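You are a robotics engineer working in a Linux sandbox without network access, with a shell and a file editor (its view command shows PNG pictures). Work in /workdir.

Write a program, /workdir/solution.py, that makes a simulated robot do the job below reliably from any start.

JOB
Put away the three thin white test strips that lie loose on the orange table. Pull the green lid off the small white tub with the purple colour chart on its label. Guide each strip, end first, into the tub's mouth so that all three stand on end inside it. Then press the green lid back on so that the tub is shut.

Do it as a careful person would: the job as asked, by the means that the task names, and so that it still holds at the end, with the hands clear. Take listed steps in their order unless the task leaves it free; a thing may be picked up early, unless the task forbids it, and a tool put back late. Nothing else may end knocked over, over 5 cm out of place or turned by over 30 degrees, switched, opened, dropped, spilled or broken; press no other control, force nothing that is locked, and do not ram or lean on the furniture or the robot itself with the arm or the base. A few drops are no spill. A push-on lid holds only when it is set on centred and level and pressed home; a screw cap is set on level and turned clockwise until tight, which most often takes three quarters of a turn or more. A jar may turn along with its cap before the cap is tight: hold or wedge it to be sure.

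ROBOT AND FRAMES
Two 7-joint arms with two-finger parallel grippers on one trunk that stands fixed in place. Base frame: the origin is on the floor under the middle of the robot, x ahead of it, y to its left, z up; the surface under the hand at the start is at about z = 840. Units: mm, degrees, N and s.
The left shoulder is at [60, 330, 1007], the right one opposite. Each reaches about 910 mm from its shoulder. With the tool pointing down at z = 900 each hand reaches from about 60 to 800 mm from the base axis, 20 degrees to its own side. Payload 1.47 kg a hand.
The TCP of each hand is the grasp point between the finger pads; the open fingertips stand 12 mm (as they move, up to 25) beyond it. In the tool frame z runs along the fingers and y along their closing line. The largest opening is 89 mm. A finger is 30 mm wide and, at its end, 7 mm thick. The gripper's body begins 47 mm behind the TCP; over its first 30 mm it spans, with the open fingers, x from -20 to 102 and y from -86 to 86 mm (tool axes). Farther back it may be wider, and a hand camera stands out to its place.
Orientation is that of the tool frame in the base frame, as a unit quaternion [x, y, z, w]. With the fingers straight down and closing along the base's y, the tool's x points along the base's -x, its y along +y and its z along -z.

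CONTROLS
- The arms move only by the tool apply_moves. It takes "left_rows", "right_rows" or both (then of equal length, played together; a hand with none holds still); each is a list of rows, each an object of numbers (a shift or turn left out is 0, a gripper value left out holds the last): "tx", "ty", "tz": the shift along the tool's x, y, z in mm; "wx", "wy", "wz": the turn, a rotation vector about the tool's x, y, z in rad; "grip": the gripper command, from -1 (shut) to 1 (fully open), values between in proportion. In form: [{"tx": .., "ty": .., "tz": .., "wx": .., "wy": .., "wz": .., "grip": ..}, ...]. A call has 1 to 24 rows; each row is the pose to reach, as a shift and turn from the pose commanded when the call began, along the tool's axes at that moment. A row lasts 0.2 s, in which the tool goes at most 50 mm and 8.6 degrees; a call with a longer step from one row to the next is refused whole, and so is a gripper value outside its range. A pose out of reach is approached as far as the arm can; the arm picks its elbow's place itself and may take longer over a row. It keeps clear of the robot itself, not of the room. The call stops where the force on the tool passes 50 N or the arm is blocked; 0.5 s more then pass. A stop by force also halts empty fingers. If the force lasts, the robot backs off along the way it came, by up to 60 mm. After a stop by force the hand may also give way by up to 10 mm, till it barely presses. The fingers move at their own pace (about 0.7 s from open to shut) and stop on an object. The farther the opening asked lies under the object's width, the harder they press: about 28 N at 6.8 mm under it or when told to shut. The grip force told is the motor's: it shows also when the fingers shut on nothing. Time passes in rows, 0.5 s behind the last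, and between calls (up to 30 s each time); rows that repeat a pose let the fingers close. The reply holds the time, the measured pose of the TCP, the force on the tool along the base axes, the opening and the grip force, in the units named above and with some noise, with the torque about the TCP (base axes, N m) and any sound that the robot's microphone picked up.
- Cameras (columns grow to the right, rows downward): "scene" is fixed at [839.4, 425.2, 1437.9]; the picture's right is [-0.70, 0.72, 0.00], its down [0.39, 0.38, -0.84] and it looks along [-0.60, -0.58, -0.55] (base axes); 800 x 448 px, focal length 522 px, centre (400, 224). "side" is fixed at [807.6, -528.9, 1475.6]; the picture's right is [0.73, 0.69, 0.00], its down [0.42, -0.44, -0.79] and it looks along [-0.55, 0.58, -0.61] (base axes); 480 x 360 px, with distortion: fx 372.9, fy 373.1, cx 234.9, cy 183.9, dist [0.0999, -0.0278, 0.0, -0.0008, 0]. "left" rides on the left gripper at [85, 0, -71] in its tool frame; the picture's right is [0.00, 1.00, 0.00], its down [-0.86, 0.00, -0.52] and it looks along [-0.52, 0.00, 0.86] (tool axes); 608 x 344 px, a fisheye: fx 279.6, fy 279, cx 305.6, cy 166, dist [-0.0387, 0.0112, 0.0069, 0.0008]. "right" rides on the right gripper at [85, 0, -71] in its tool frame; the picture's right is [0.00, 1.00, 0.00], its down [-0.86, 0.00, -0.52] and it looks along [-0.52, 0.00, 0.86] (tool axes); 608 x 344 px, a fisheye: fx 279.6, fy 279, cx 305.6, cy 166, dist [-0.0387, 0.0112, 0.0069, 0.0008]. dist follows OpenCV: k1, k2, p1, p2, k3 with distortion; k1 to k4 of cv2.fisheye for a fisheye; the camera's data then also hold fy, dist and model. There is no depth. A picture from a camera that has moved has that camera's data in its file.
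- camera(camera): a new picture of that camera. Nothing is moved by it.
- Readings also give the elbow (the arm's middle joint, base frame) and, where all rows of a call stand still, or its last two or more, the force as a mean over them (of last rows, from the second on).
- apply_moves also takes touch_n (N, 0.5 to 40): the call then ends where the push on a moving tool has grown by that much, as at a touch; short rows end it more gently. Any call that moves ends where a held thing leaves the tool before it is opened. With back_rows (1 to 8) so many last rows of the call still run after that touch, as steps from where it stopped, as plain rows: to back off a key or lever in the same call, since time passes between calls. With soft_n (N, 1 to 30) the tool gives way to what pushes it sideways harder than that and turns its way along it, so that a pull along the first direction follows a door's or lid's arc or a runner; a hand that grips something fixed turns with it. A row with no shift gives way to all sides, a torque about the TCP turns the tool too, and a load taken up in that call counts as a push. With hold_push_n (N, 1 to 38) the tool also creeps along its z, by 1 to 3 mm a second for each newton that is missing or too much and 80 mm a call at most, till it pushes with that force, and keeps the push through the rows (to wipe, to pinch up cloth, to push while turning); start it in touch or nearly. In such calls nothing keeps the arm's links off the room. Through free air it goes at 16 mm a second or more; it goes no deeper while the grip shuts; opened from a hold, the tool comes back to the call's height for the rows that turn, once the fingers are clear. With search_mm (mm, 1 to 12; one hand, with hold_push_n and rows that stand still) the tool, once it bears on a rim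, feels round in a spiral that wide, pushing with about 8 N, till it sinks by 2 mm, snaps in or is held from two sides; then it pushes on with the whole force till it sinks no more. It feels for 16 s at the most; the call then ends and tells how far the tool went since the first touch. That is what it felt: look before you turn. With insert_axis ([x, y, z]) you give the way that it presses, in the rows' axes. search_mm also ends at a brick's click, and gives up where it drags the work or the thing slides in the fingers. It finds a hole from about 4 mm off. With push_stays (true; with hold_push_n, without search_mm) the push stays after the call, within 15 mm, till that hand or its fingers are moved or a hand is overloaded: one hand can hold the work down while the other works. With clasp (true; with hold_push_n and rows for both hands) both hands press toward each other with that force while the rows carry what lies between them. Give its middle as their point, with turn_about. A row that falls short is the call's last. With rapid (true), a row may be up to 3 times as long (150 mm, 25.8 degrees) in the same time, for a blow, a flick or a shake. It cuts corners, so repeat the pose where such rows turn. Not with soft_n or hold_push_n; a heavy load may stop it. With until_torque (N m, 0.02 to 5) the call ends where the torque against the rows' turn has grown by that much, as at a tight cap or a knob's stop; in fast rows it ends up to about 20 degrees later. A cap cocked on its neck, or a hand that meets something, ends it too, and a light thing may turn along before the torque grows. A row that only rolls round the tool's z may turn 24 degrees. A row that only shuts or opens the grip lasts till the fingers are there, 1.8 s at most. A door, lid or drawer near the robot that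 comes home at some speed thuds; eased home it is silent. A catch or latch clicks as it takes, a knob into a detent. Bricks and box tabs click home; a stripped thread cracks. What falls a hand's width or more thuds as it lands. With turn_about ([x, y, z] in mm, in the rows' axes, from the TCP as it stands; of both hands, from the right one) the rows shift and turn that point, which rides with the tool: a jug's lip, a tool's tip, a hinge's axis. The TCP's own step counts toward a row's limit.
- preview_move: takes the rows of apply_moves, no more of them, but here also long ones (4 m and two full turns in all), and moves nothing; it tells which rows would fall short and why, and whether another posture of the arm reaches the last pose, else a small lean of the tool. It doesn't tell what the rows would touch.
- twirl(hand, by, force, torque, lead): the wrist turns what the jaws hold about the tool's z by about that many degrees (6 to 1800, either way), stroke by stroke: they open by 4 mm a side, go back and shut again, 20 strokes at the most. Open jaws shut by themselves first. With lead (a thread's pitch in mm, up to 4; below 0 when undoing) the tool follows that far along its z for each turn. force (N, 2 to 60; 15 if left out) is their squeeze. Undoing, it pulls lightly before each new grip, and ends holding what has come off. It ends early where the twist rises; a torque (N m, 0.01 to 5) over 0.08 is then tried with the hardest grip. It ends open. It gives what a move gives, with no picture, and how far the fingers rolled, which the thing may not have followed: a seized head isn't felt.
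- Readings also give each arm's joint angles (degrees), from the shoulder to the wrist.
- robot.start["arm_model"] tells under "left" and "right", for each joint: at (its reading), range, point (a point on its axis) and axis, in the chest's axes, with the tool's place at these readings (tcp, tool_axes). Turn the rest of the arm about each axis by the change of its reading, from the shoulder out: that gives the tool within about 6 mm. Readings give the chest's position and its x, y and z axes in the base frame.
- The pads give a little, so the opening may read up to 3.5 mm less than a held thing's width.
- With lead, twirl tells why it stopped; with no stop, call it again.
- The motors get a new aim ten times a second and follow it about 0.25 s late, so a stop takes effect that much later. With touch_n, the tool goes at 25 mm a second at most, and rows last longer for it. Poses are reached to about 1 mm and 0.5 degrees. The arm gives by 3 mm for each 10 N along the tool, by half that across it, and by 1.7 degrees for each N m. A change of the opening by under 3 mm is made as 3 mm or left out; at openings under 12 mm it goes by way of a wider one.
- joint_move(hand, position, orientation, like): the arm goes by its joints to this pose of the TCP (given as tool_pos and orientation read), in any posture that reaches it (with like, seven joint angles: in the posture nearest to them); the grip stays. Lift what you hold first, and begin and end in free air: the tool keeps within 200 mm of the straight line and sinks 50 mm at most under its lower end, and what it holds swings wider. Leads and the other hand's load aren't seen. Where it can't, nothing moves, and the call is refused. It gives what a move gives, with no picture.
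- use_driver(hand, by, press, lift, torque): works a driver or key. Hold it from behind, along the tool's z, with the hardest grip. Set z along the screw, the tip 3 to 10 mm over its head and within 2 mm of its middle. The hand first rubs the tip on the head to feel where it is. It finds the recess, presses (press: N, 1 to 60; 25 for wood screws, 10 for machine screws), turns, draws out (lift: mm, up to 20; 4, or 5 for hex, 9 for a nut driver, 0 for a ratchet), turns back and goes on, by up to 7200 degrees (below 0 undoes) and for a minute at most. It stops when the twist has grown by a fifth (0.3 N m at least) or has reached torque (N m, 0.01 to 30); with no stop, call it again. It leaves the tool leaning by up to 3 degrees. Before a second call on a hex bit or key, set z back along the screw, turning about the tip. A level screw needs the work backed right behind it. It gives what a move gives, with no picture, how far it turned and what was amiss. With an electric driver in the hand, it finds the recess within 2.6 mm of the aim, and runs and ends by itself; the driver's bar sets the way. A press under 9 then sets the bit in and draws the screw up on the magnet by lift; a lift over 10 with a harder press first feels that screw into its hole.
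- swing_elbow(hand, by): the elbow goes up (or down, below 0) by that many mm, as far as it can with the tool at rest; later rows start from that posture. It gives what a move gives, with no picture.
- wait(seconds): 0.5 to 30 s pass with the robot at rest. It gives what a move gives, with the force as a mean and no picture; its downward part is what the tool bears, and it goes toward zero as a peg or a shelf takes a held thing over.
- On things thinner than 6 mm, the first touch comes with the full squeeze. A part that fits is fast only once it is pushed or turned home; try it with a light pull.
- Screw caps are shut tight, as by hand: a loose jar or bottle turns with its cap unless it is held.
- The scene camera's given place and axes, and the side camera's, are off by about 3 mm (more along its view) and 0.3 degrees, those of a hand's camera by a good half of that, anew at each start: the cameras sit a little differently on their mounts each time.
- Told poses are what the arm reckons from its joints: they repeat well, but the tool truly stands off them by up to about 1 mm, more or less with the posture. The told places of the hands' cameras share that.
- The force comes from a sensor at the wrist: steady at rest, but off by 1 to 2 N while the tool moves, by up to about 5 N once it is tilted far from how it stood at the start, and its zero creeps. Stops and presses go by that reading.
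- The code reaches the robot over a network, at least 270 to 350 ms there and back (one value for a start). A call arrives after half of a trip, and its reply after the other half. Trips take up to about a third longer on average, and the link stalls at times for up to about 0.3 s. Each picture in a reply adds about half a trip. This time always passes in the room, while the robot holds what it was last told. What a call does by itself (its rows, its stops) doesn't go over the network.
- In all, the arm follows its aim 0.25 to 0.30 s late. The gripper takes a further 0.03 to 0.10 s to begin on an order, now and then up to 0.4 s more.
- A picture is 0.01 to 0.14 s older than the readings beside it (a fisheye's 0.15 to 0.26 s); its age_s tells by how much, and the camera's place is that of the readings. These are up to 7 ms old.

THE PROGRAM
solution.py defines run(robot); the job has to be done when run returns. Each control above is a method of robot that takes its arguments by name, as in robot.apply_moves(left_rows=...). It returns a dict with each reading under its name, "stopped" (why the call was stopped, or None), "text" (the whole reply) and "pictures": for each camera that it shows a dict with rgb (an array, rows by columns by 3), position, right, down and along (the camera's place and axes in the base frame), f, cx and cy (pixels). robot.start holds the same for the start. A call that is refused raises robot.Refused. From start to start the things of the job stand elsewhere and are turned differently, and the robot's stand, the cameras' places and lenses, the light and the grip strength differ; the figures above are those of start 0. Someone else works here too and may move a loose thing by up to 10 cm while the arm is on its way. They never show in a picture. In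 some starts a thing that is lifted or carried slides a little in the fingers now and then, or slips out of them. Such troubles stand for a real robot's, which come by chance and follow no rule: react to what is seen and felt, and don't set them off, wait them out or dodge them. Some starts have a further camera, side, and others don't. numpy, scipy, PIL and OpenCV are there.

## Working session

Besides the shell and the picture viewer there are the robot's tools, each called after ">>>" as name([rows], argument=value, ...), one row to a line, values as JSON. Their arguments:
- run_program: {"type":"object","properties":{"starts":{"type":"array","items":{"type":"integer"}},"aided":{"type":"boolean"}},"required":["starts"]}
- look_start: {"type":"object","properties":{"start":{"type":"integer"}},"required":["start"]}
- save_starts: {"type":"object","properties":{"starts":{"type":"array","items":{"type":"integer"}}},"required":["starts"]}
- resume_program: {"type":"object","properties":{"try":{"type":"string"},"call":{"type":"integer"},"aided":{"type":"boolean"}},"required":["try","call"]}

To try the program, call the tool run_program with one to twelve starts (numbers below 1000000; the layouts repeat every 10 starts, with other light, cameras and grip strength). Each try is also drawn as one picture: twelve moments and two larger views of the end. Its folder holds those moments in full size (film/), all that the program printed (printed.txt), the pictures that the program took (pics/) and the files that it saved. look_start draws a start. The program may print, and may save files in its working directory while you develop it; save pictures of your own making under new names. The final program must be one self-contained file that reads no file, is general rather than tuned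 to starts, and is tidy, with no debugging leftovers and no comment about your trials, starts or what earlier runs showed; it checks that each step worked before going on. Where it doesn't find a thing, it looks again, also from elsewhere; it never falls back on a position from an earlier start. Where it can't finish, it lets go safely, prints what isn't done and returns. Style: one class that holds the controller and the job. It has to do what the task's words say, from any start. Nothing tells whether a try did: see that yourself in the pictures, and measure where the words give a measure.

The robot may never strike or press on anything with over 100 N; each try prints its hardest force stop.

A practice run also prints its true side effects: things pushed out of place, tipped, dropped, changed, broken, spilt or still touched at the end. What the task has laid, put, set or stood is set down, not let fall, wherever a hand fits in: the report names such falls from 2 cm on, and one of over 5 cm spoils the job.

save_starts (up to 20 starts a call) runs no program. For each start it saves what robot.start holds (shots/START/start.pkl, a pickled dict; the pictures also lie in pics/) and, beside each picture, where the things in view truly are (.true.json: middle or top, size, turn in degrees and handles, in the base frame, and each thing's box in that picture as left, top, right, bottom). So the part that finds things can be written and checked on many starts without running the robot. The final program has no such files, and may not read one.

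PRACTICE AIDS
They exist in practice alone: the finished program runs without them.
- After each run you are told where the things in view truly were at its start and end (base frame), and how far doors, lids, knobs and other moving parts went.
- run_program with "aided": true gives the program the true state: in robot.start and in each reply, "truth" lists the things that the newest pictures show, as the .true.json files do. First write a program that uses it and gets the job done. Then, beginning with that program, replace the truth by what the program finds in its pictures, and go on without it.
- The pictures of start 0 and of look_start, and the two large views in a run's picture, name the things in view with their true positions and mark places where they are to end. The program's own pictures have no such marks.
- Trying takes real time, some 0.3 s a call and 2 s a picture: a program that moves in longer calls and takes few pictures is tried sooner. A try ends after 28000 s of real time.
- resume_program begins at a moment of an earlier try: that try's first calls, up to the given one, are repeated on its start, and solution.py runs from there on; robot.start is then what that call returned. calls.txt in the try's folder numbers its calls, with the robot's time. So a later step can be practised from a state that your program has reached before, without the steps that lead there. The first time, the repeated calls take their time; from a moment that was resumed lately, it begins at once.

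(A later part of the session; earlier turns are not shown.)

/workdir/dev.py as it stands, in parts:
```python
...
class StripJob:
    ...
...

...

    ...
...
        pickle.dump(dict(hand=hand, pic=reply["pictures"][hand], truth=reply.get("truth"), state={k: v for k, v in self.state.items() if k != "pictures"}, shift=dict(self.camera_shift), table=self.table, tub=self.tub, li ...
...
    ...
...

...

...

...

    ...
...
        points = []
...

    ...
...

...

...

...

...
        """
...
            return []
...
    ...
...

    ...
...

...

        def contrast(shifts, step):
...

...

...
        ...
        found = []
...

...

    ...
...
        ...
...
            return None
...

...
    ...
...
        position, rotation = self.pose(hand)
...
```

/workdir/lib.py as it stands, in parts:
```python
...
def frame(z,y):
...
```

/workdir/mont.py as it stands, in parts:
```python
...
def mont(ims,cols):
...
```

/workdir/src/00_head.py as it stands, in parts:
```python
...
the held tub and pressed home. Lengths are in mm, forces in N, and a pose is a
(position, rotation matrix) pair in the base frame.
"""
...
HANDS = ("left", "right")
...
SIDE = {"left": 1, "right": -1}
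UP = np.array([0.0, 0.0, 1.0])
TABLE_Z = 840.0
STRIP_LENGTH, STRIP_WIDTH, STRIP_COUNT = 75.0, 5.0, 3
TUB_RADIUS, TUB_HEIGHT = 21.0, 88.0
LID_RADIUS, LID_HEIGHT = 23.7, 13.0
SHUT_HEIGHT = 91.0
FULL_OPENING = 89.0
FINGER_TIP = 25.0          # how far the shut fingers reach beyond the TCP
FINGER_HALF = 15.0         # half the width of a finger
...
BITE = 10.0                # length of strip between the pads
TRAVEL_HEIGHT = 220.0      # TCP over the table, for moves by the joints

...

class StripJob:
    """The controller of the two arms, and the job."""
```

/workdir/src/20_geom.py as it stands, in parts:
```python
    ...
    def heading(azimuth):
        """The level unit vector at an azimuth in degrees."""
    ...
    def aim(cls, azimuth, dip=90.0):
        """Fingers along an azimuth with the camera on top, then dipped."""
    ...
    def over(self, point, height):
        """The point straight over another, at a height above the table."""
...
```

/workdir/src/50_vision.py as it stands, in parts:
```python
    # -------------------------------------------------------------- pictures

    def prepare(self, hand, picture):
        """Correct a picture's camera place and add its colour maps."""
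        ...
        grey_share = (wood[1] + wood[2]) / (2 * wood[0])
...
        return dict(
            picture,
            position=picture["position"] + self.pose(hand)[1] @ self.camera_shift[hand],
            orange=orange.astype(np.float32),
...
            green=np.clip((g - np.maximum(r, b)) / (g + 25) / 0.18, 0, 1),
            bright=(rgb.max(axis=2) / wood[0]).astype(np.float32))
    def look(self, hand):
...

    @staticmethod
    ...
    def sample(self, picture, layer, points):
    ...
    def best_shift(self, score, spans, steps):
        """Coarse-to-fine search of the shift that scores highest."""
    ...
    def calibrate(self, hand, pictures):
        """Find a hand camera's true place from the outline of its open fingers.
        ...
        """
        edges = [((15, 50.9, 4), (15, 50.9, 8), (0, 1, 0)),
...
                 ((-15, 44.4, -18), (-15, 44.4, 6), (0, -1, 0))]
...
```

View /workdir/view/a.png

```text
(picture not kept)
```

```bash
cd /workdir; cat > src/10_init.py <<'E'
    def __init__(self, robot):
        self.robot = robot
        self.state = robot.start
        self.arms = {hand: self.read_arm_model(hand) for hand in HANDS}
        self.commanded = {hand: self.pose(hand) for hand in HANDS}
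        self.camera_shift = {hand: np.zeros(3) for hand in HANDS}
        self.parked = {hand: False for hand in HANDS}
        self.way_back = {hand: [] for hand in HANDS}   # to where a load is laid down
        self.way_out = {hand: [] for hand in HANDS}    # clear of the tub's sides
        self.heard = ""

        self.table = TABLE_Z
        self.cells = self.plane_grid(MAP_MIDDLE, MAP_SPANS, MAP_CELL)
        self.bare = np.zeros(self.cells.shape[:2], bool)
        self.to_edge = self.to_clutter = np.zeros(self.bare.shape)
        self.tub = None
        self.lid = None
        self.strips = []
        self.lid_state = "shut"                        # shut, off or resting
        self.opened = False
        self.inside = 0

    def note(self, *a):  # DEV
        with np.printoptions(precision=2, suppress=True, linewidth=200):  # DEV
            print("%.0f" % self.state["time_s"], *[round(float(x), 2) if isinstance(x, (float, np.floating)) else x for x in a], file=open("log.txt", "a"))  # DEV
    # DEV
    def dump(self, hand, reply):  # DEV
        import pickle  # DEV
        self.n_dump = getattr(self, "n_dump", -1) + 1  # DEV
        pickle.dump(dict(hand=hand, pic=reply["pictures"][hand], truth=reply.get("truth"), state={k: v for k, v in self.state.items() if k != "pictures"}, shift=dict(self.camera_shift), table=self.table, tub=self.tub, lid=self.lid), open("s%03d.pkl" % self.n_dump, "wb"))  # DEV
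        seen = self.__dict__.setdefault("seen", set())  # DEV
        new = [str([o["name"][-5:], o["centre"], o["tilt"]]).replace(".0", "") for o in reply.get("truth", []) if "chlorine" in o["name"]]  # DEV
        self.note("  pic", self.n_dump, hand, *[t for t in new if t not in seen]); seen.update(new)  # DEV
    # DEV
E
python3 - <<'E'
s=open('src/00_head.py').read()
s=s.replace("TRAVEL_HEIGHT = 260.0 ","TRAVEL_HEIGHT = 220.0 ")
s=s.replace("MAP_ORIGIN, MAP_SIZE, MAP_CELL = np.array([150.0, -650.0]), (750, 1300), 2.0","MAP_MIDDLE, MAP_SPANS, MAP_CELL = (550.0, 0.0), (400.0, 660.0), 2.0\nCLUTTER_HEIGHT = 100.0     # assumed for whatever else stands on the table")
open('src/00_head.py','w').write(s)
s=open('src/50_vision.py').read()
s=s.replace('''        return self.prepare(hand, self.robot.camera(camera=hand)["pictures"][hand])
''','''        reply = self.robot.camera(camera=hand)
        self.dump(hand, reply)  # DEV
        return self.prepare(hand, reply["pictures"][hand])
''')
s=s.replace('''        return dict(
            picture,''','''        pale = ((g + b) / 2 - grey_share * r) / ((1 - grey_share) * wood[0])
        return dict(
            picture,''')
s=s.replace('''            pale=(((g + b) / 2 - grey_share * r) / ((1 - grey_share) * wood[0])).astype(np.float32),
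''','''            pale=pale.astype(np.float32),
            solid=np.clip(2 * pale, 0, 1).astype(np.float32),
''')
s=s.replace("np.clip((g - np.maximum(r, 0.85 * b)) / (g + 25) / 0.35, -1, 1)","np.clip((g - np.maximum(r, b)) / (g + 25) / 0.18, 0, 1)")
s=s.replace('''        edges = [((15, 50.9, 4), (15, 50.9, 8), (0, 1, 0)),
                 ((14.2, 46.5, 11.2), (14.2, 49.5, 11.2), (1, 0, 1)),
                 ((-10, 45.5, 12), (10, 45.5, 12), (0, -1, 0)),''','''        edges = [((15, 50.9, 4), (15, 50.9, 8), (0, 1, 0)),
                 ((14.3, 46.5, 12.1), (14.3, 49.5, 12.1), (1, 0, 1)),
                 ((-10, 45.7, 12.9), (10, 45.7, 12.9), (0, -1, 0)),''')
open('src/50_vision.py','w').write(s)
E
cat >> src/20_geom.py <<'E'
    @staticmethod
    def gap(a, b):
        """Level distance between points."""
        return np.linalg.norm(np.asarray(a)[..., :2] - np.asarray(b)[..., :2], axis=-1)

    @staticmethod
    def plane_grid(middle, spans, cell, z=0.0):
        """Points of a level grid; rows run along x and columns along y."""
        x, y = np.meshgrid(*(m + np.arange(-s, s + 1e-6, cell) for m, s in zip(middle, spans)),
                           indexing="ij")
        return np.stack([x, y, np.full_like(x, z)], axis=-1)

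    @staticmethod
    def between(first, last, shares):
        """Poses at the given shares of the straight way between two poses."""
        turn = Rotation.from_matrix(first[1].T @ last[1]).as_rotvec()
        return [(first[0] + s * (last[0] - first[0]),
                 first[1] @ Rotation.from_rotvec(s * turn).as_matrix()) for s in shares]

    @staticmethod
    def apart(first, last):
        """Distance and angle in degrees between two poses."""
        return (np.linalg.norm(last[0] - first[0]),
                np.degrees(Rotation.from_matrix(first[1].T @ last[1]).magnitude()))

E
cat > src/30_plan.py <<'E'
    # -------------------------------------------------------------- planning

    def read_arm_model(self, hand):
        start = self.robot.start
        model, chest = start["arm_model"][hand], np.array(start["chest axes"])
        axes = np.array(model["axis"]) @ chest
        limits = np.array(model["range"], float) + [5, -5]
        limits[3] = 30, 170      # the elbow neither stretched nor folded right up
        return dict(at=np.radians(model["at"]), limits=np.radians(limits), tool=self.pose(hand),
                    points=np.array(model["point"]) @ chest + start["chest position"],
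                    axes=axes / np.linalg.norm(axes, axis=1, keepdims=True))

    def forward(self, hand, joints):
        """Tool positions and rotations, joint points and axes for rows of angles."""
        arm = self.arms[hand]
        turn, shift, points, axes = np.tile(np.eye(3), (len(joints), 1, 1)), 0.0, [], []
        for point, axis, angle in zip(arm["points"], arm["axes"], (joints - arm["at"]).T):
            points.append(turn @ point + shift)
            axes.append(turn @ axis)
            turn = turn @ Rotation.from_rotvec(angle[:, None] * axis).as_matrix()
            shift = points[-1] - turn @ point
        return (turn @ arm["tool"][0] + shift, turn @ arm["tool"][1],
                np.stack(points, axis=1), np.stack(axes, axis=1))

    def inverse(self, hand, positions, rotations, joints, steps, free=1.0):
        """Damped least-squares steps towards poses: the angles, and which got there."""
        for _ in range(steps):
            tool, turn, points, axes = self.forward(hand, joints)
            twist = Rotation.from_matrix(rotations @ turn.transpose(0, 2, 1)).as_rotvec()
            error = np.hstack([(positions - tool) / 300, twist])
            levers = np.cross(axes, tool[:, None] - points) / 300
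            jacobian = np.concatenate([levers, axes], axis=2).transpose(0, 2, 1) * free
            across = jacobian.transpose(0, 2, 1)
            change = across @ np.linalg.solve(jacobian @ across + 1e-3 * np.eye(6), error[..., None])
            change = change[..., 0] / np.maximum(1, np.abs(change).max(axis=1) / 0.4)
            joints = np.clip(joints + change, *self.arms[hand]["limits"].T)
        return joints, np.linalg.norm(error, axis=1) < 0.004

    def balls(self, hand, joints):
        """Centres and radii of balls that enclose the hand (the first four) and the arm."""
        tool, turn, points, _ = self.forward(hand, joints)
        on_hand = np.array([[0, 0, 0], [0, 0, -65], [0, 0, -125], [94, 0, -80], [0, 0, -190],
                            [0, 0, -250]])
        centres = [tool + turn @ offset for offset in on_hand]
        for first, last in ((4, 3), (3, 1)):
            centres += list(np.linspace(points[:, first], points[:, last], 5, endpoint=False))
        return np.stack(centres, axis=1), np.array([45, 70, 60, 30, 45, 50] + [60] * 10)

    @staticmethod
    def hand_points(opening):
        """Points on the hand, in the tool frame."""
        boxes = [(-15, 15, opening / 2 + 12, -15, 22), (-14, 14, 52 + 0.39 * opening, -85, -30),
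                 (-26, 34, 52, -155, -43), (-57, -30, 18, -117, -80), (74, 114, 14, -98, -64)]
        points = []
        for x0, x1, half, z0, z1 in boxes:
            points += itertools.product((x0, x1), np.linspace(-half, half, int(half / 9) + 2),
                                        np.linspace(z0, z1, int((z1 - z0) / 25) + 2))
        return np.array(points)

    def map_value(self, chart, points):
        index = np.rint((points[..., :2] - self.cells[0, 0, :2]) / MAP_CELL).astype(int)
        index = np.clip(index, 0, np.array(chart.shape) - 1)
        return chart[index[..., 0], index[..., 1]]

    def obstacles(self, target=None):
        """Upright cylinders (place, radius, height) of the job's things, but for one."""
        things = [(self.tub, [(self.tub, LID_RADIUS, SHUT_HEIGHT)])]
        if self.lid_state == "off":
            things.append((self.lid, [(self.lid, LID_RADIUS, LID_HEIGHT)]))
        for strip in self.strips:
            along = self.heading(strip["azimuth"])
            things.append((strip["centre"], [(strip["centre"] + s * along, 6, STRIP_WIDTH)
                                             for s in (-32, -16, 0, 16, 32)]))
        return [part for place, parts in things for part in parts
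                if place is not None and (target is None or self.gap(place, target) > 1)]

    def crowding(self, poses, opening, target=None):
        """Cost of the hand's nearness to things along a way; infinite if it touches."""
        poses = poses[:1] + [pose for first, last in zip(poses, poses[1:])
                             for pose in self.between(first, last, (0.25, 0.5, 0.75, 1))]
        shape = self.hand_points(opening)
        points = np.concatenate([position + shape @ rotation.T for position, rotation in poses])
        height = points[:, 2] - self.table
        room = min([np.maximum(self.gap(points, place) - radius, height - top).min()
                    for place, radius, top in self.obstacles(target)], default=100.0)
        if room < 2:
            return np.inf
        clutter = np.maximum(self.map_value(self.to_clutter, points), height - CLUTTER_HEIGHT)
        return max(0, 1 - room / 20) * 3 + max(0, 1 - clutter.min() / 35) ** 2 * 8

    def entry(self, hand, pose):
        """The pose in free air, well within reach, from which a low pose is approached."""
        shoulder = self.arms[hand]["points"][0]
        share = min(1.0, (780 + 200 * pose[1][2, 2]) / self.gap(pose[0], shoulder))
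        height = max(TRAVEL_HEIGHT, pose[0][2] - self.table)
        return self.over(shoulder + share * (pose[0] - shoulder), height), pose[1]

    def plan(self, hand, options, from_here=False):
        """Rank options by how well the arm can follow them, leaving out those it can't.

        An option is a dict with a "way" (equally many poses in each) and a "cost".
        It comes back with the hand, the joint angles along it and the full cost.
        """
        options = [option for option in options if np.isfinite(option["cost"])]
        if not options:
            return []
        arm = self.arms[hand]
        ways = [o["way"][:1] + [pose for first, last in zip(o["way"], o["way"][1:])
                                for pose in self.between(first, last, (1 / 3, 2 / 3, 1))]
                for o in options]
        seeds = [self.joints(hand)] if from_here else [
            [0, 0.2, 0, 1.9, twist, bend, roll] for roll in (-2, 0, 2)
            for twist, bend in ((0, 1), (0, -0.7), (2, 1), (-2, 1))]
        index = np.repeat(np.arange(len(options)), len(seeds))
        positions = np.array([[p for p, _ in way] for way in ways])[index]
        rotations = np.array([[r for _, r in way] for way in ways])[index]
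        joints = np.tile(np.array(seeds, float), (len(options), 1))
        if not from_here:
            bearing = self.azimuth(positions[:, 0] - arm["points"][0])
            joints[:, 0] = np.radians(bearing) * arm["axes"][0, 2]
            joints, _ = self.inverse(hand, positions[:, 0], rotations[:, 0], joints, 30,
                                     free=np.arange(7) != 2)
        track, lowest, good = [], np.full(len(index), np.inf), np.ones(len(index), bool)
        for k in range(positions.shape[1]):
            joints, reached = self.inverse(hand, positions[:, k], rotations[:, k], joints, 5)
            centres, radii = self.balls(hand, joints)
            lowest = np.minimum(lowest, (centres[..., 2] - radii)[:, 5:].min(axis=1) - self.table)
            good &= reached
            track.append(joints)
        track = np.stack(track, axis=1)
        margin = np.minimum(track - arm["limits"][:, 0], arm["limits"][:, 1] - track).min(axis=1)
        swing = np.abs(np.diff(track, axis=1)).max(axis=2)
        good &= (lowest > 10) & (swing.max(axis=1) < 0.7) & (margin.min(axis=1) > 0.01)
        strain = (4 * (np.maximum(0, 1 - margin / 0.45) ** 2).sum(axis=1) + 0.4 * swing.sum(axis=1)
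                  + 3 * np.maximum(0, 1 - lowest / CLUTTER_HEIGHT) ** 2)
        plans = {}
        for k in sorted(np.flatnonzero(good), key=lambda k: strain[k]):
            option = options[index[k]]
            plans.setdefault(index[k], dict(option, hand=hand, track=track[k],
                                            cost=option["cost"] + strain[k]))
        return sorted(plans.values(), key=lambda plan: plan["cost"])

    def arm_gap(self, first, second, hands_meet=False):
        """The least room between the two arms anywhere on their planned ways."""
        (a, radii), (b, _) = (self.balls(p["hand"], p["track"]) for p in (first, second))
        distance = cdist(a.reshape(-1, 3), b.reshape(-1, 3))
        distance = distance.reshape(len(a), len(radii), len(b), len(radii)).min(axis=(0, 2))
        room = distance - radii[:, None] - radii
        if hands_meet:
            room[:4, :4] = np.inf
        return room.min()

E
cat > src/40_motion.py <<'E'
    # ---------------------------------------------------------------- motion

    def pose(self, hand):
        return (np.array(self.state[hand + "_tool_pos"], float),
                Rotation.from_quat(self.state[hand + "_orientation"]).as_matrix())

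    def joints(self, hand):
        return np.radians(self.state[hand + "_joint angles"])

    def opening(self, hand):
        return self.state[hand + "_opening"]

    def play(self, hand, poses, opening=None, **options):
        """Send poses as rows and keep track of the commanded pose; returns any stop."""
        for first in range(0, len(poses), 24):
            part, (origin, axes) = poses[first:first + 24], self.commanded[hand]
            rows = []
            for position, rotation in part:
                values = np.r_[axes.T @ (position - origin),
                               Rotation.from_matrix(axes.T @ rotation).as_rotvec()]
                rows.append(dict(zip(("tx", "ty", "tz", "wx", "wy", "wz"), values.tolist())))
                if opening is not None:
                    rows[-1]["grip"] = float(2 * opening / FULL_OPENING - 1)
            self.state = self.robot.apply_moves(**{hand + "_rows": rows}, **options)
            self.heard += " " + str(self.state.get("heard", ""))
            self.parked[hand] = False
            extra = {k: v for k, v in self.state.items() if not k.startswith(("left_", "right_", "chest", "text", "truth", "pic", "time", "left joints", "right joints", "stopped in")) and v and "as much as was asked" not in str(v)}  # DEV
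            if extra: self.note("   reply", hand, str(extra)[:330], self.pose(hand)[0], self.state[hand + "_ft_force"])  # DEV
            stop, reached = self.state["stopped"], self.pose(hand)
            fell_short = any("short" in key for key in self.state)
            if stop and "row's line" in stop:
                line = part[-1][0] - origin
                share = (reached[0] - origin) @ line / max(line @ line, 1e-6)
                self.commanded[hand] = self.between((origin, axes), part[-1], [share])[0]
            else:
                self.commanded[hand] = reached if stop or fell_short else part[-1]
            if stop:
                return stop
            distance, angle = self.apart(reached, part[-1])
            if fell_short and (distance > 3 or angle > 2):
                return "the arm fell short"
        return None

    def follow(self, hand, way, speed=200.0, opening=None, touch=None):
        """Go through poses in straight lines; True if a touch that was asked for ended it."""
        poses = [self.commanded[hand]]
        for pose in way:
            distance, angle = self.apart(poses[-1], pose)
            count = int(max(distance / (0.2 * speed), angle / 7.5)) + 1
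            poses += self.between(poses[-1], pose, np.arange(1, count + 1) / count)
        stop = self.play(hand, poses[1:], opening, **({"touch_n": touch} if touch else {}))
        if stop and not (touch and "as was asked" in stop):
            raise RuntimeError(f"the {hand} hand did not get there ({stop})")
        return bool(stop)

    def move(self, hand, position, **options):
        return self.follow(hand, [(position, self.commanded[hand][1])], **options)

    def shift(self, hand, offset, **options):
        return self.move(hand, self.commanded[hand][0] + offset, **options)

    def grip(self, hand, opening):
        self.play(hand, [self.commanded[hand]] * 2, opening)
        return self.opening(hand)

    def rise(self, hand):
        """Leave the table upwards, into free air."""
        position, rotation = self.commanded[hand]
        if position[2] < self.table + TRAVEL_HEIGHT - 10:
            clear = self.over(position, max(130.0, position[2] - self.table)), rotation
            self.follow(hand, [clear, self.entry(hand, clear)])

    def swing(self, hand, pose, joints):
        """Go by the joints through free air; False if the robot finds no way."""
        try:
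            self.state = self.robot.joint_move(
                hand=hand, position=pose[0].tolist(), like=np.degrees(joints).tolist(),
                orientation=Rotation.from_matrix(pose[1]).as_quat().tolist())
        except self.robot.Refused:
            self.note("swing refused", hand, pose[0], np.degrees(joints), np.degrees(self.joints(hand)))  # DEV
            return False
        distance, angle = self.apart(self.pose(hand), pose)
        arrived = not self.state["stopped"] and distance < 3 and angle < 2
        if not arrived or np.abs(joints - self.joints(hand)).max() > 0.5: self.note("swing odd", hand, self.state["stopped"], distance, angle, np.degrees(joints), np.degrees(self.joints(hand)))  # DEV
        self.commanded[hand] = pose if arrived else self.pose(hand)
        self.parked[hand] = False
        return arrived

    def begin(self, plans, purpose):
        """Bring the hand to the first pose of the best plan that it can get to."""
        for plan in plans[:6]:
            self.rise(plan["hand"])
            if self.swing(plan["hand"], plan["way"][0], plan["track"][0]):
                self.note("begin", purpose, plan["hand"], plan["cost"], {k: round(float(v)) for k, v in plan.items() if k in ("azimuth", "pinch", "bearing", "elevation")}, np.degrees(plan["track"][-1]).round())  # DEV
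                return plan
        raise RuntimeError("found no way to " + purpose)

    def park(self, hand):
        """Take a hand, open, up to its own side, from where it overlooks the table."""
        if not self.parked[hand]:
            place = self.arms[hand]["points"][0] + [280, 40 * SIDE[hand], 0]
            home = self.over(place, 370), self.aim(135 * SIDE[hand])
            self.begin(self.plan(hand, [dict(way=[home, home], cost=0)]), "park")
            if self.opening(hand) < FULL_OPENING - 2:
                self.grip(hand, FULL_OPENING)
            self.parked[hand] = True

    def view_plans(self, hand, target, distance, sights):
        """Plans that point a hand's camera at a target; a sight is (bearing, elevation, cost)."""
        options = []
        for bearing, elevation, cost in sights:
            e = np.radians(elevation)
            camera = target + distance * (np.cos(e) * self.heading(bearing) + np.sin(e) * UP)
            for rotation in (self.aim(bearing + 180, elevation - CAMERA_TILT + 6),
                             self.aim(bearing, 186 - elevation - CAMERA_TILT)):
                pose = camera - rotation @ CAMERA_PLACE, rotation
                options.append(dict(way=[self.entry(hand, pose), pose],
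                                    bearing=bearing, elevation=elevation,  # DEV
                                    cost=cost + self.crowding([pose], FULL_OPENING)))
        return self.plan(hand, options)

    def view(self, plans):
        """Take a picture from the best of these viewing plans."""
        plan = self.begin(plans, "get a view")
        self.follow(plan["hand"], plan["way"][1:], opening=FULL_OPENING)
        return self.look(plan["hand"])

E
sed -i 's/^BITE = /CAMERA_PLACE, CAMERA_TILT = np.array([85.0, 0.0, -71.0]), 31.0\nBITE = /' src/00_head.py
cat > src/60_find.py <<'E'
    # --------------------------------------------------------------- finding

    def chart_table(self, pictures):
        """Update the maps of the distance to the table's edge and to other things."""
        for picture in pictures:
            points = self.cells + self.table * UP
            self.bare |= ((self.sample(picture, "orange", points) > 0.5)
                          & (self.sample(picture, "pale", points) < 0.2))
        free = ndimage.binary_closing(self.bare, iterations=3)
        labels, count = ndimage.label(free)
        if count == 0:
            raise RuntimeError("the table is not in sight")
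        top = labels == 1 + np.argmax(np.bincount(labels.ravel())[1:])
        hull = cv2.convexHull(cv2.findNonZero(top.astype(np.uint8)))
        top = cv2.fillConvexPoly(np.zeros(top.shape, np.uint8), hull, 1) > 0
        if self.tub is not None:
            free |= self.gap(self.cells, self.tub) < 36
        clutter = ndimage.binary_opening(top & ~free, iterations=2)
        self.to_edge = ndimage.distance_transform_edt(top) * MAP_CELL
        self.to_clutter = ndimage.distance_transform_edt(~clutter) * MAP_CELL

    def fit_cylinder(self, pictures, layer, top, radius, height, spans, steps):
        """Match an upright cylinder's outline: the middle of its top, and the contrast."""
        drop = np.r_[np.zeros(24), np.tile(np.linspace(0, height, int(height / 7)), 2),
                     np.full(12, height)]
        far, near = np.linspace(-1, 1, 24), np.linspace(-1, 1, 12)
        sides = np.repeat([-1, 1], int(height / 7))

        def contrast(shifts, step):
            total, reach = 0.0, max(1.3, step)
            for picture in pictures:
                centres = (top + shifts)[:, None]
                distance = np.maximum(self.gap(centres, picture["position"]), radius)
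                limb = 90 + np.degrees(np.arcsin(radius / distance))
                turn = np.hstack([far * limb, sides * limb, 180 + near * (180 - limb)])
                out = self.heading(self.azimuth(centres - picture["position"]) + turn)
                edge = centres + radius * out - drop[:, None] * UP
                total = total + (self.sample(picture, layer, edge - reach * out)
                                 - self.sample(picture, layer, edge + reach * out)).mean(axis=1)
            return total / len(pictures)

        shift, _ = self.best_shift(contrast, spans, steps)
        return top + shift, float(contrast(shift[None], 3.5)[0])

    def find_lid(self, pictures, height, near=None):
        """The middle of the green lid's top, if it shows at that height over the table."""
        middle, spans = (MAP_MIDDLE, MAP_SPANS) if near is None else (near[:2], (160, 160))
        points = self.plane_grid(middle, spans, MAP_CELL, self.table + height)
        radius = self.gap(self.plane_grid((0, 0), (36, 36), MAP_CELL), (0, 0))
        disc, ring = radius < LID_RADIUS - 2, (radius > LID_RADIUS + 5) & (radius < 36)
        found = []
        for picture in pictures:
            match = cv2.filter2D(self.sample(picture, "green", points), -1,
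                                 disc / disc.sum() - ring / ring.sum())
            match[self.map_value(self.to_edge, points) == 0] = 0
            if match.max() > 0.55:
                found.append(self.fit_cylinder(
                    [picture], "green", points.reshape(-1, 3)[np.argmax(match)],
                    LID_RADIUS, LID_HEIGHT, (8, 8, 0), (2, 0.5, 0.15)))
            self.note("   lid?", height, match.max(), *(found[-1] if match.max() > 0.55 else ()))  # DEV
        place, quality = max(found, key=lambda f: f[1], default=(None, 0))
        return place if quality > 0.6 else None

    def find_mouth(self, pictures):
        """The middle of the open tub's mouth: where it was, or else round about."""
        for span, steps in ((12, (2, 0.5, 0.15)), (150, (4, 1, 0.25))):
            place, quality = max(
                (self.fit_cylinder([picture], "solid", self.over(self.tub, TUB_HEIGHT), TUB_RADIUS,
                                   TUB_HEIGHT, (span, span, 0), steps) for picture in pictures),
                key=lambda f: f[1])
            self.note("   mouth?", span, place, quality)  # DEV
            if quality > 0.55:
                return place
        return None

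    def find_tub(self, pictures):
        if self.lid_state == "off":
            return self.find_mouth(pictures)
        return self.find_lid(pictures, SHUT_HEIGHT, self.tub)

    def trace_strip(self, picture, centre, azimuth):
        """Measure a pale line on the table; None unless it has a strip's size and lies free."""
        along, across = np.arange(-70, 70.1, 0.5), np.arange(-12, 12.1, 0.25)
        core, body = np.abs(across) < 6, np.abs(along) < 31
        for _ in range(3):
            u, v = self.heading(azimuth), self.heading(azimuth + 90)
            points = centre + along[:, None, None] * u + across[:, None] * v
            patch = ndimage.gaussian_filter(self.sample(picture, "pale", points), (2, 1))
            patch = (patch - np.median(patch[:, ~core], axis=1, keepdims=True))[:, core]
            profile = patch.max(axis=1)
            level = np.median(profile[body])
            if level < 0.08:
                return None
            gain = np.cumsum(np.minimum(profile / level, 1) - 0.55)
            last = np.argmax(gain - np.minimum.accumulate(gain))
            first = np.argmin(gain[:last + 1])
            if last - first < 60:
                return None
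            weight = np.maximum(patch[first:last] - 0.4 * level, 0) + 1e-9
            slope, offset = np.polyfit(along[first:last], weight @ across[core] / weight.sum(axis=1),
                                       1, w=np.sqrt(weight.sum(axis=1)))
            middle = (along[first] + along[last]) / 2
            centre = centre + middle * u + (offset + slope * middle) * v
            azimuth += np.degrees(np.arctan(slope))
        orange = self.sample(picture, "orange", points[body])
        beside = min(orange[:, across < -8].mean(), orange[:, across > 8].mean())
        length = along[last] - along[first]
        section = patch[body].mean(axis=0)
        width = 0.25 * np.sum(section > section.max() / 2)
        light = self.sample(picture, "bright", points[body][:, np.abs(across) < 0.6]).mean()
        if abs(length - STRIP_LENGTH - 4) > 12 or beside < 0.6 or width > 9 or light < 0.55:
            if getattr(self, "verbose", 0): self.note("   no strip", centre, azimuth, level, length, width, beside, light)  # DEV
            return None
        return dict(centre=centre, azimuth=azimuth, width=width, level=level, length=length,
                    light=light, beside=beside,  # DEV
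                    )

    def find_strips(self, pictures, near=None):
        """The strips that lie on the table, clearest first."""
        middle, spans, cell = ((MAP_MIDDLE, MAP_SPANS, 1.5) if near is None
                               else (near[:2], (150, 150), 0.6))
        points = self.plane_grid(middle, spans, cell, self.table + STRIP_WIDTH / 2)
        size, half = int(15 / cell) | 1, int(11 / cell)
        on_table = self.map_value(self.to_edge, points) > 0
        found = []
        for picture in pictures:
            pale = cv2.GaussianBlur(self.sample(picture, "pale", points), (0, 0), 1.2 / cell)
            ridge = cv2.morphologyEx(pale, cv2.MORPH_TOPHAT, np.ones((size, size), np.uint8))
            best, direction = np.zeros_like(ridge), np.zeros_like(ridge)
            for azimuth in range(0, 180, 4):
                u = self.heading(azimuth)[:2]
                kernel = np.zeros((2 * half + 1, 2 * half + 1), np.float32)
                taps = np.rint(half + np.arange(-half, half + 1)[:, None] * u).astype(int)
                kernel[taps[:, 0], taps[:, 1]] = 1
                third = cv2.filter2D(ridge, -1, kernel / kernel.sum())
                jump = np.rint(24 / cell * u).astype(int)
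                line = np.minimum(third, np.minimum(np.roll(third, jump, (0, 1)),
                                                    np.roll(third, -jump, (0, 1))))
                direction[line > best] = azimuth
                best = np.maximum(best, line)
            best *= on_table
            for _ in range(12):
                peak = np.unravel_index(np.argmax(best), best.shape)
                if best[peak] < 0.08:
                    break
                found.append(self.trace_strip(picture, points[peak], float(direction[peak])))
                cv2.circle(best, (int(peak[1]), int(peak[0])), int(20 / cell), 0, -1)
        strips = []
        for strip in sorted(filter(None, found), key=lambda s: -s["level"]):
            if all(self.gap(strip["centre"], known["centre"]) > 14 for known in strips):
                strips.append(strip)
        for s in strips: self.note("   strip", s["centre"], *[s[k] for k in ("azimuth", "level", "length", "width", "light", "beside")])  # DEV
        return strips

    def find_held_strip(self, picture, hand):
        """The free end of the strip in a hand, in its tool frame, and its slant in degrees."""
        position, rotation = self.pose(hand)

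        def ridge(slant, root, lengths):
            a = np.radians(slant)
            out = np.stack([-np.cos(a), 0 * a, -np.sin(a)], axis=-1)
            side = np.stack([-np.sin(a), 0 * a, np.cos(a)], axis=-1)
            points = ([-FINGER_HALF, 0, FINGER_TIP - 2.5] + np.multiply.outer(root, UP)
                      + lengths[:, None] * out)
            values = [self.sample(picture, "pale", position + (points + s * side) @ rotation.T)
                      for s in (-5, -1.3, 1.3, 5)]
            return points, np.minimum(values[1] - values[0], values[2] - values[3])

        (slant, root), level = self.best_shift(
            lambda s, _: ridge(s[:, :1], s[:, 1:], np.arange(18, 52, 1.5))[1].mean(axis=1),
            (70, 12), (1.5, 0.4))
        lengths = np.arange(18, 90, 0.5)
        points, profile = ridge(np.array(slant), np.array(root), lengths)
        end = np.argmax(np.cumsum(np.clip(profile, 0, level) - 0.4 * level))
        self.note("   held?", slant, root, level, lengths[end], points[end])  # DEV
        if level < 0.12 or not 45 < lengths[end] < STRIP_LENGTH + 3:
            return None
        return points[end], slant

E
cat > build.py <<'E'
import glob,sys,re
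src=''.join(open(f).read() for f in sorted(glob.glob('src/*.py')))
if len(sys.argv)>1 and sys.argv[1]=='final':
    src=''.join(l for l in src.splitlines(True) if not l.rstrip().endswith('# DEV'))
    open('solution.py','w').write(src)
else:
    open('dev.py','w').write(src)
    open('solution.py','w').write(src+(open(sys.argv[1]).read() if len(sys.argv)>1 else ''))
E
cat > off.py <<'E'
import pickle,glob,json,time,types
from dev import *
from mont import mont
np.set_printoptions(precision=2,suppress=True,linewidth=170)
def note(s,*a):
    if not getattr(s,'quiet',0): print(*[round(float(x),2) if isinstance(x,(float,np.floating)) else x for x in a])
StripJob.note=note
def start(s):
    d=pickle.load(open(f'shots/{s}/start.pkl','rb')); j=StripJob(types.SimpleNamespace(start=d))
    T={}
    for f in glob.glob(f'shots/{s}/pics/*.true.json'):
        for o in json.load(open(f))['things']: T[tuple(o['centre'])]=o['name']
    j.true_strips=[np.array(c) for c,n in T.items() if n.endswith('test strip')]; j.true_tub=[np.array(c) for c,n in T.items() if n.endswith('strip tub')][0]
    return j
def snap(run,n):
    d=pickle.load(open(glob.glob(f'runs/{run:03d}_*')[0]+f'/s{n:03d}.pkl','rb')); j=start(0)
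    j.state=d['state']; j.camera_shift=d['shift']; j.table=d['table']; j.tub=d['tub']; j.lid=d['lid']; j.to_edge=j.to_edge+100; j.truth=d['truth']; j.hand=d['hand']
    return j,j.prepare(d['hand'],d['pic'])
E
python3 build.py; cat > t.py <<'E'
from off import *
ims=[]
for s in range(20):
    j=start(s); j.quiet=1; t=time.time()
    for h in HANDS: j.calibrate(h,[j.prepare(h,j.state['pictures'][h])])
    P=[j.prepare(h,j.state['pictures'][h]) for h in HANDS]
    j.chart_table(P); j.tub=j.find_tub(P); j.chart_table(P); S=j.find_strips(P)
    print(s,None if j.tub is None else (j.tub-j.true_tub)[:2],[(round(min(j.gap(x['centre'],c) for c in j.true_strips)),round(x['azimuth']),round(float(x['level']),2),round(x['length']),round(float(x['light']),2)) for x in S],round(time.time()-t,1))
    if s in(0,7,8,9): ims.append(np.dstack([j.bare*120,np.clip(j.to_clutter*4,0,255),(j.to_edge>0)*120]).astype(np.uint8))
cv2.imwrite('view/a.png',mont(ims,2))
E
python3 t.py
```

```text
0 [-1.5  1.7] [(1, 81, 0.66, 71, 1.01), (0, 81, 0.65, 76, 1.01), (0, 81, 0.61, 73, 0.94)] 2.2
1 [-1.65  1.2 ] [(2, 81, 0.51, 73, 0.97), (1, 80, 0.47, 76, 0.92), (2, 81, 0.41, 69, 0.96)] 2.1
2 [-3.85  1.8 ] [(1, 80, 0.57, 74, 0.98), (1, 80, 0.49, 72, 1.05), (1, 80, 0.47, 75, 0.91)] 2.1
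3 [-1.65  1.8 ] [(1, 80, 0.52, 74, 0.96), (1, 80, 0.5, 78, 0.93), (2, 81, 0.48, 72, 1.02), (251, 134, 0.41, 78, 1.13)] 2.1
4 [ 0.85 -1.  ] [(2, 80, 0.61, 76, 1.01), (3, 80, 0.54, 77, 0.91)] 2.1
5 [-1.  -0.5] [(0, 80, 0.58, 74, 0.93), (1, 80, 0.58, 76, 0.87), (1, 80, 0.57, 76, 1.02)] 2.0
6 [-1.65  1.  ] [(2, 81, 0.46, 75, 0.99), (2, 80, 0.45, 72, 0.95), (3, 81, 0.41, 72, 0.87)] 2.1
7 [-2.35 -0.5 ] [(1, 80, 0.4, 76, 0.96), (4, 80, 0.39, 77, 0.83), (1, 80, 0.36, 71, 0.94)] 2.1
8 [-4.65 -1.5 ] [(3, 81, 0.49, 74, 0.92), (2, 81, 0.45, 74, 0.94), (4, 80, 0.42, 79, 0.83)] 2.0
9 [-0.85  2.  ] [(1, 80, 0.49, 75, 0.95), (1, 80, 0.44, 75, 0.94), (2, 80, 0.41, 77, 0.82)] 2.0
10 [-2.5  3.3] [(2, 80, 0.57, 68, 0.93), (1, 81, 0.56, 74, 1.01), (2, 80, 0.51, 73, 0.93)] 2.0
11 [-2.    0.65] [(1, 81, 0.55, 72, 0.96), (3, 80, 0.45, 78, 0.81), (0, 81, 0.41, 75, 0.93)] 2.0
12 [-2.7 -0.5] [(1, 82, 0.43, 73, 0.9), (2, 79, 0.42, 75, 0.82), (1, 81, 0.36, 76, 0.87)] 1.9
13 [-3.5   0.65] [(2, 80, 0.57, 77, 0.89), (1, 80, 0.54, 74, 0.97), (1, 80, 0.53, 75, 0.94)] 1.9
14 [-0.2 -2.5] [(2, 80, 0.52, 74, 0.86), (0, 81, 0.5, 75, 0.99), (0, 80, 0.49, 76, 0.97)] 2.0
15 [-1.15  1.65] [(1, 80, 0.5, 76, 0.92), (1, 81, 0.47, 74, 0.9), (3, 81, 0.37, 80, 0.79)] 1.9
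16 [-0.5   1.15] [(0, 81, 0.56, 74, 0.98), (2, 80, 0.55, 78, 0.88), (1, 80, 0.53, 74, 1.01)] 2.1
17 [-1.15  0.5 ] [(1, 81, 0.48, 76, 0.86), (2, 80, 0.45, 74, 0.93), (2, 80, 0.43, 75, 0.91)] 2.0
18 [-3.85 -2.  ] [(2, 80, 0.5, 71, 0.92), (3, 80, 0.48, 74, 0.97), (2, 80, 0.45, 78, 0.84)] 2.0
19 [-2.15  5.15] [(5, 80, 0.46, 75, 0.95), (2, 80, 0.46, 76, 0.97), (6, 80, 0.46, 78, 0.88)] 1.9
```

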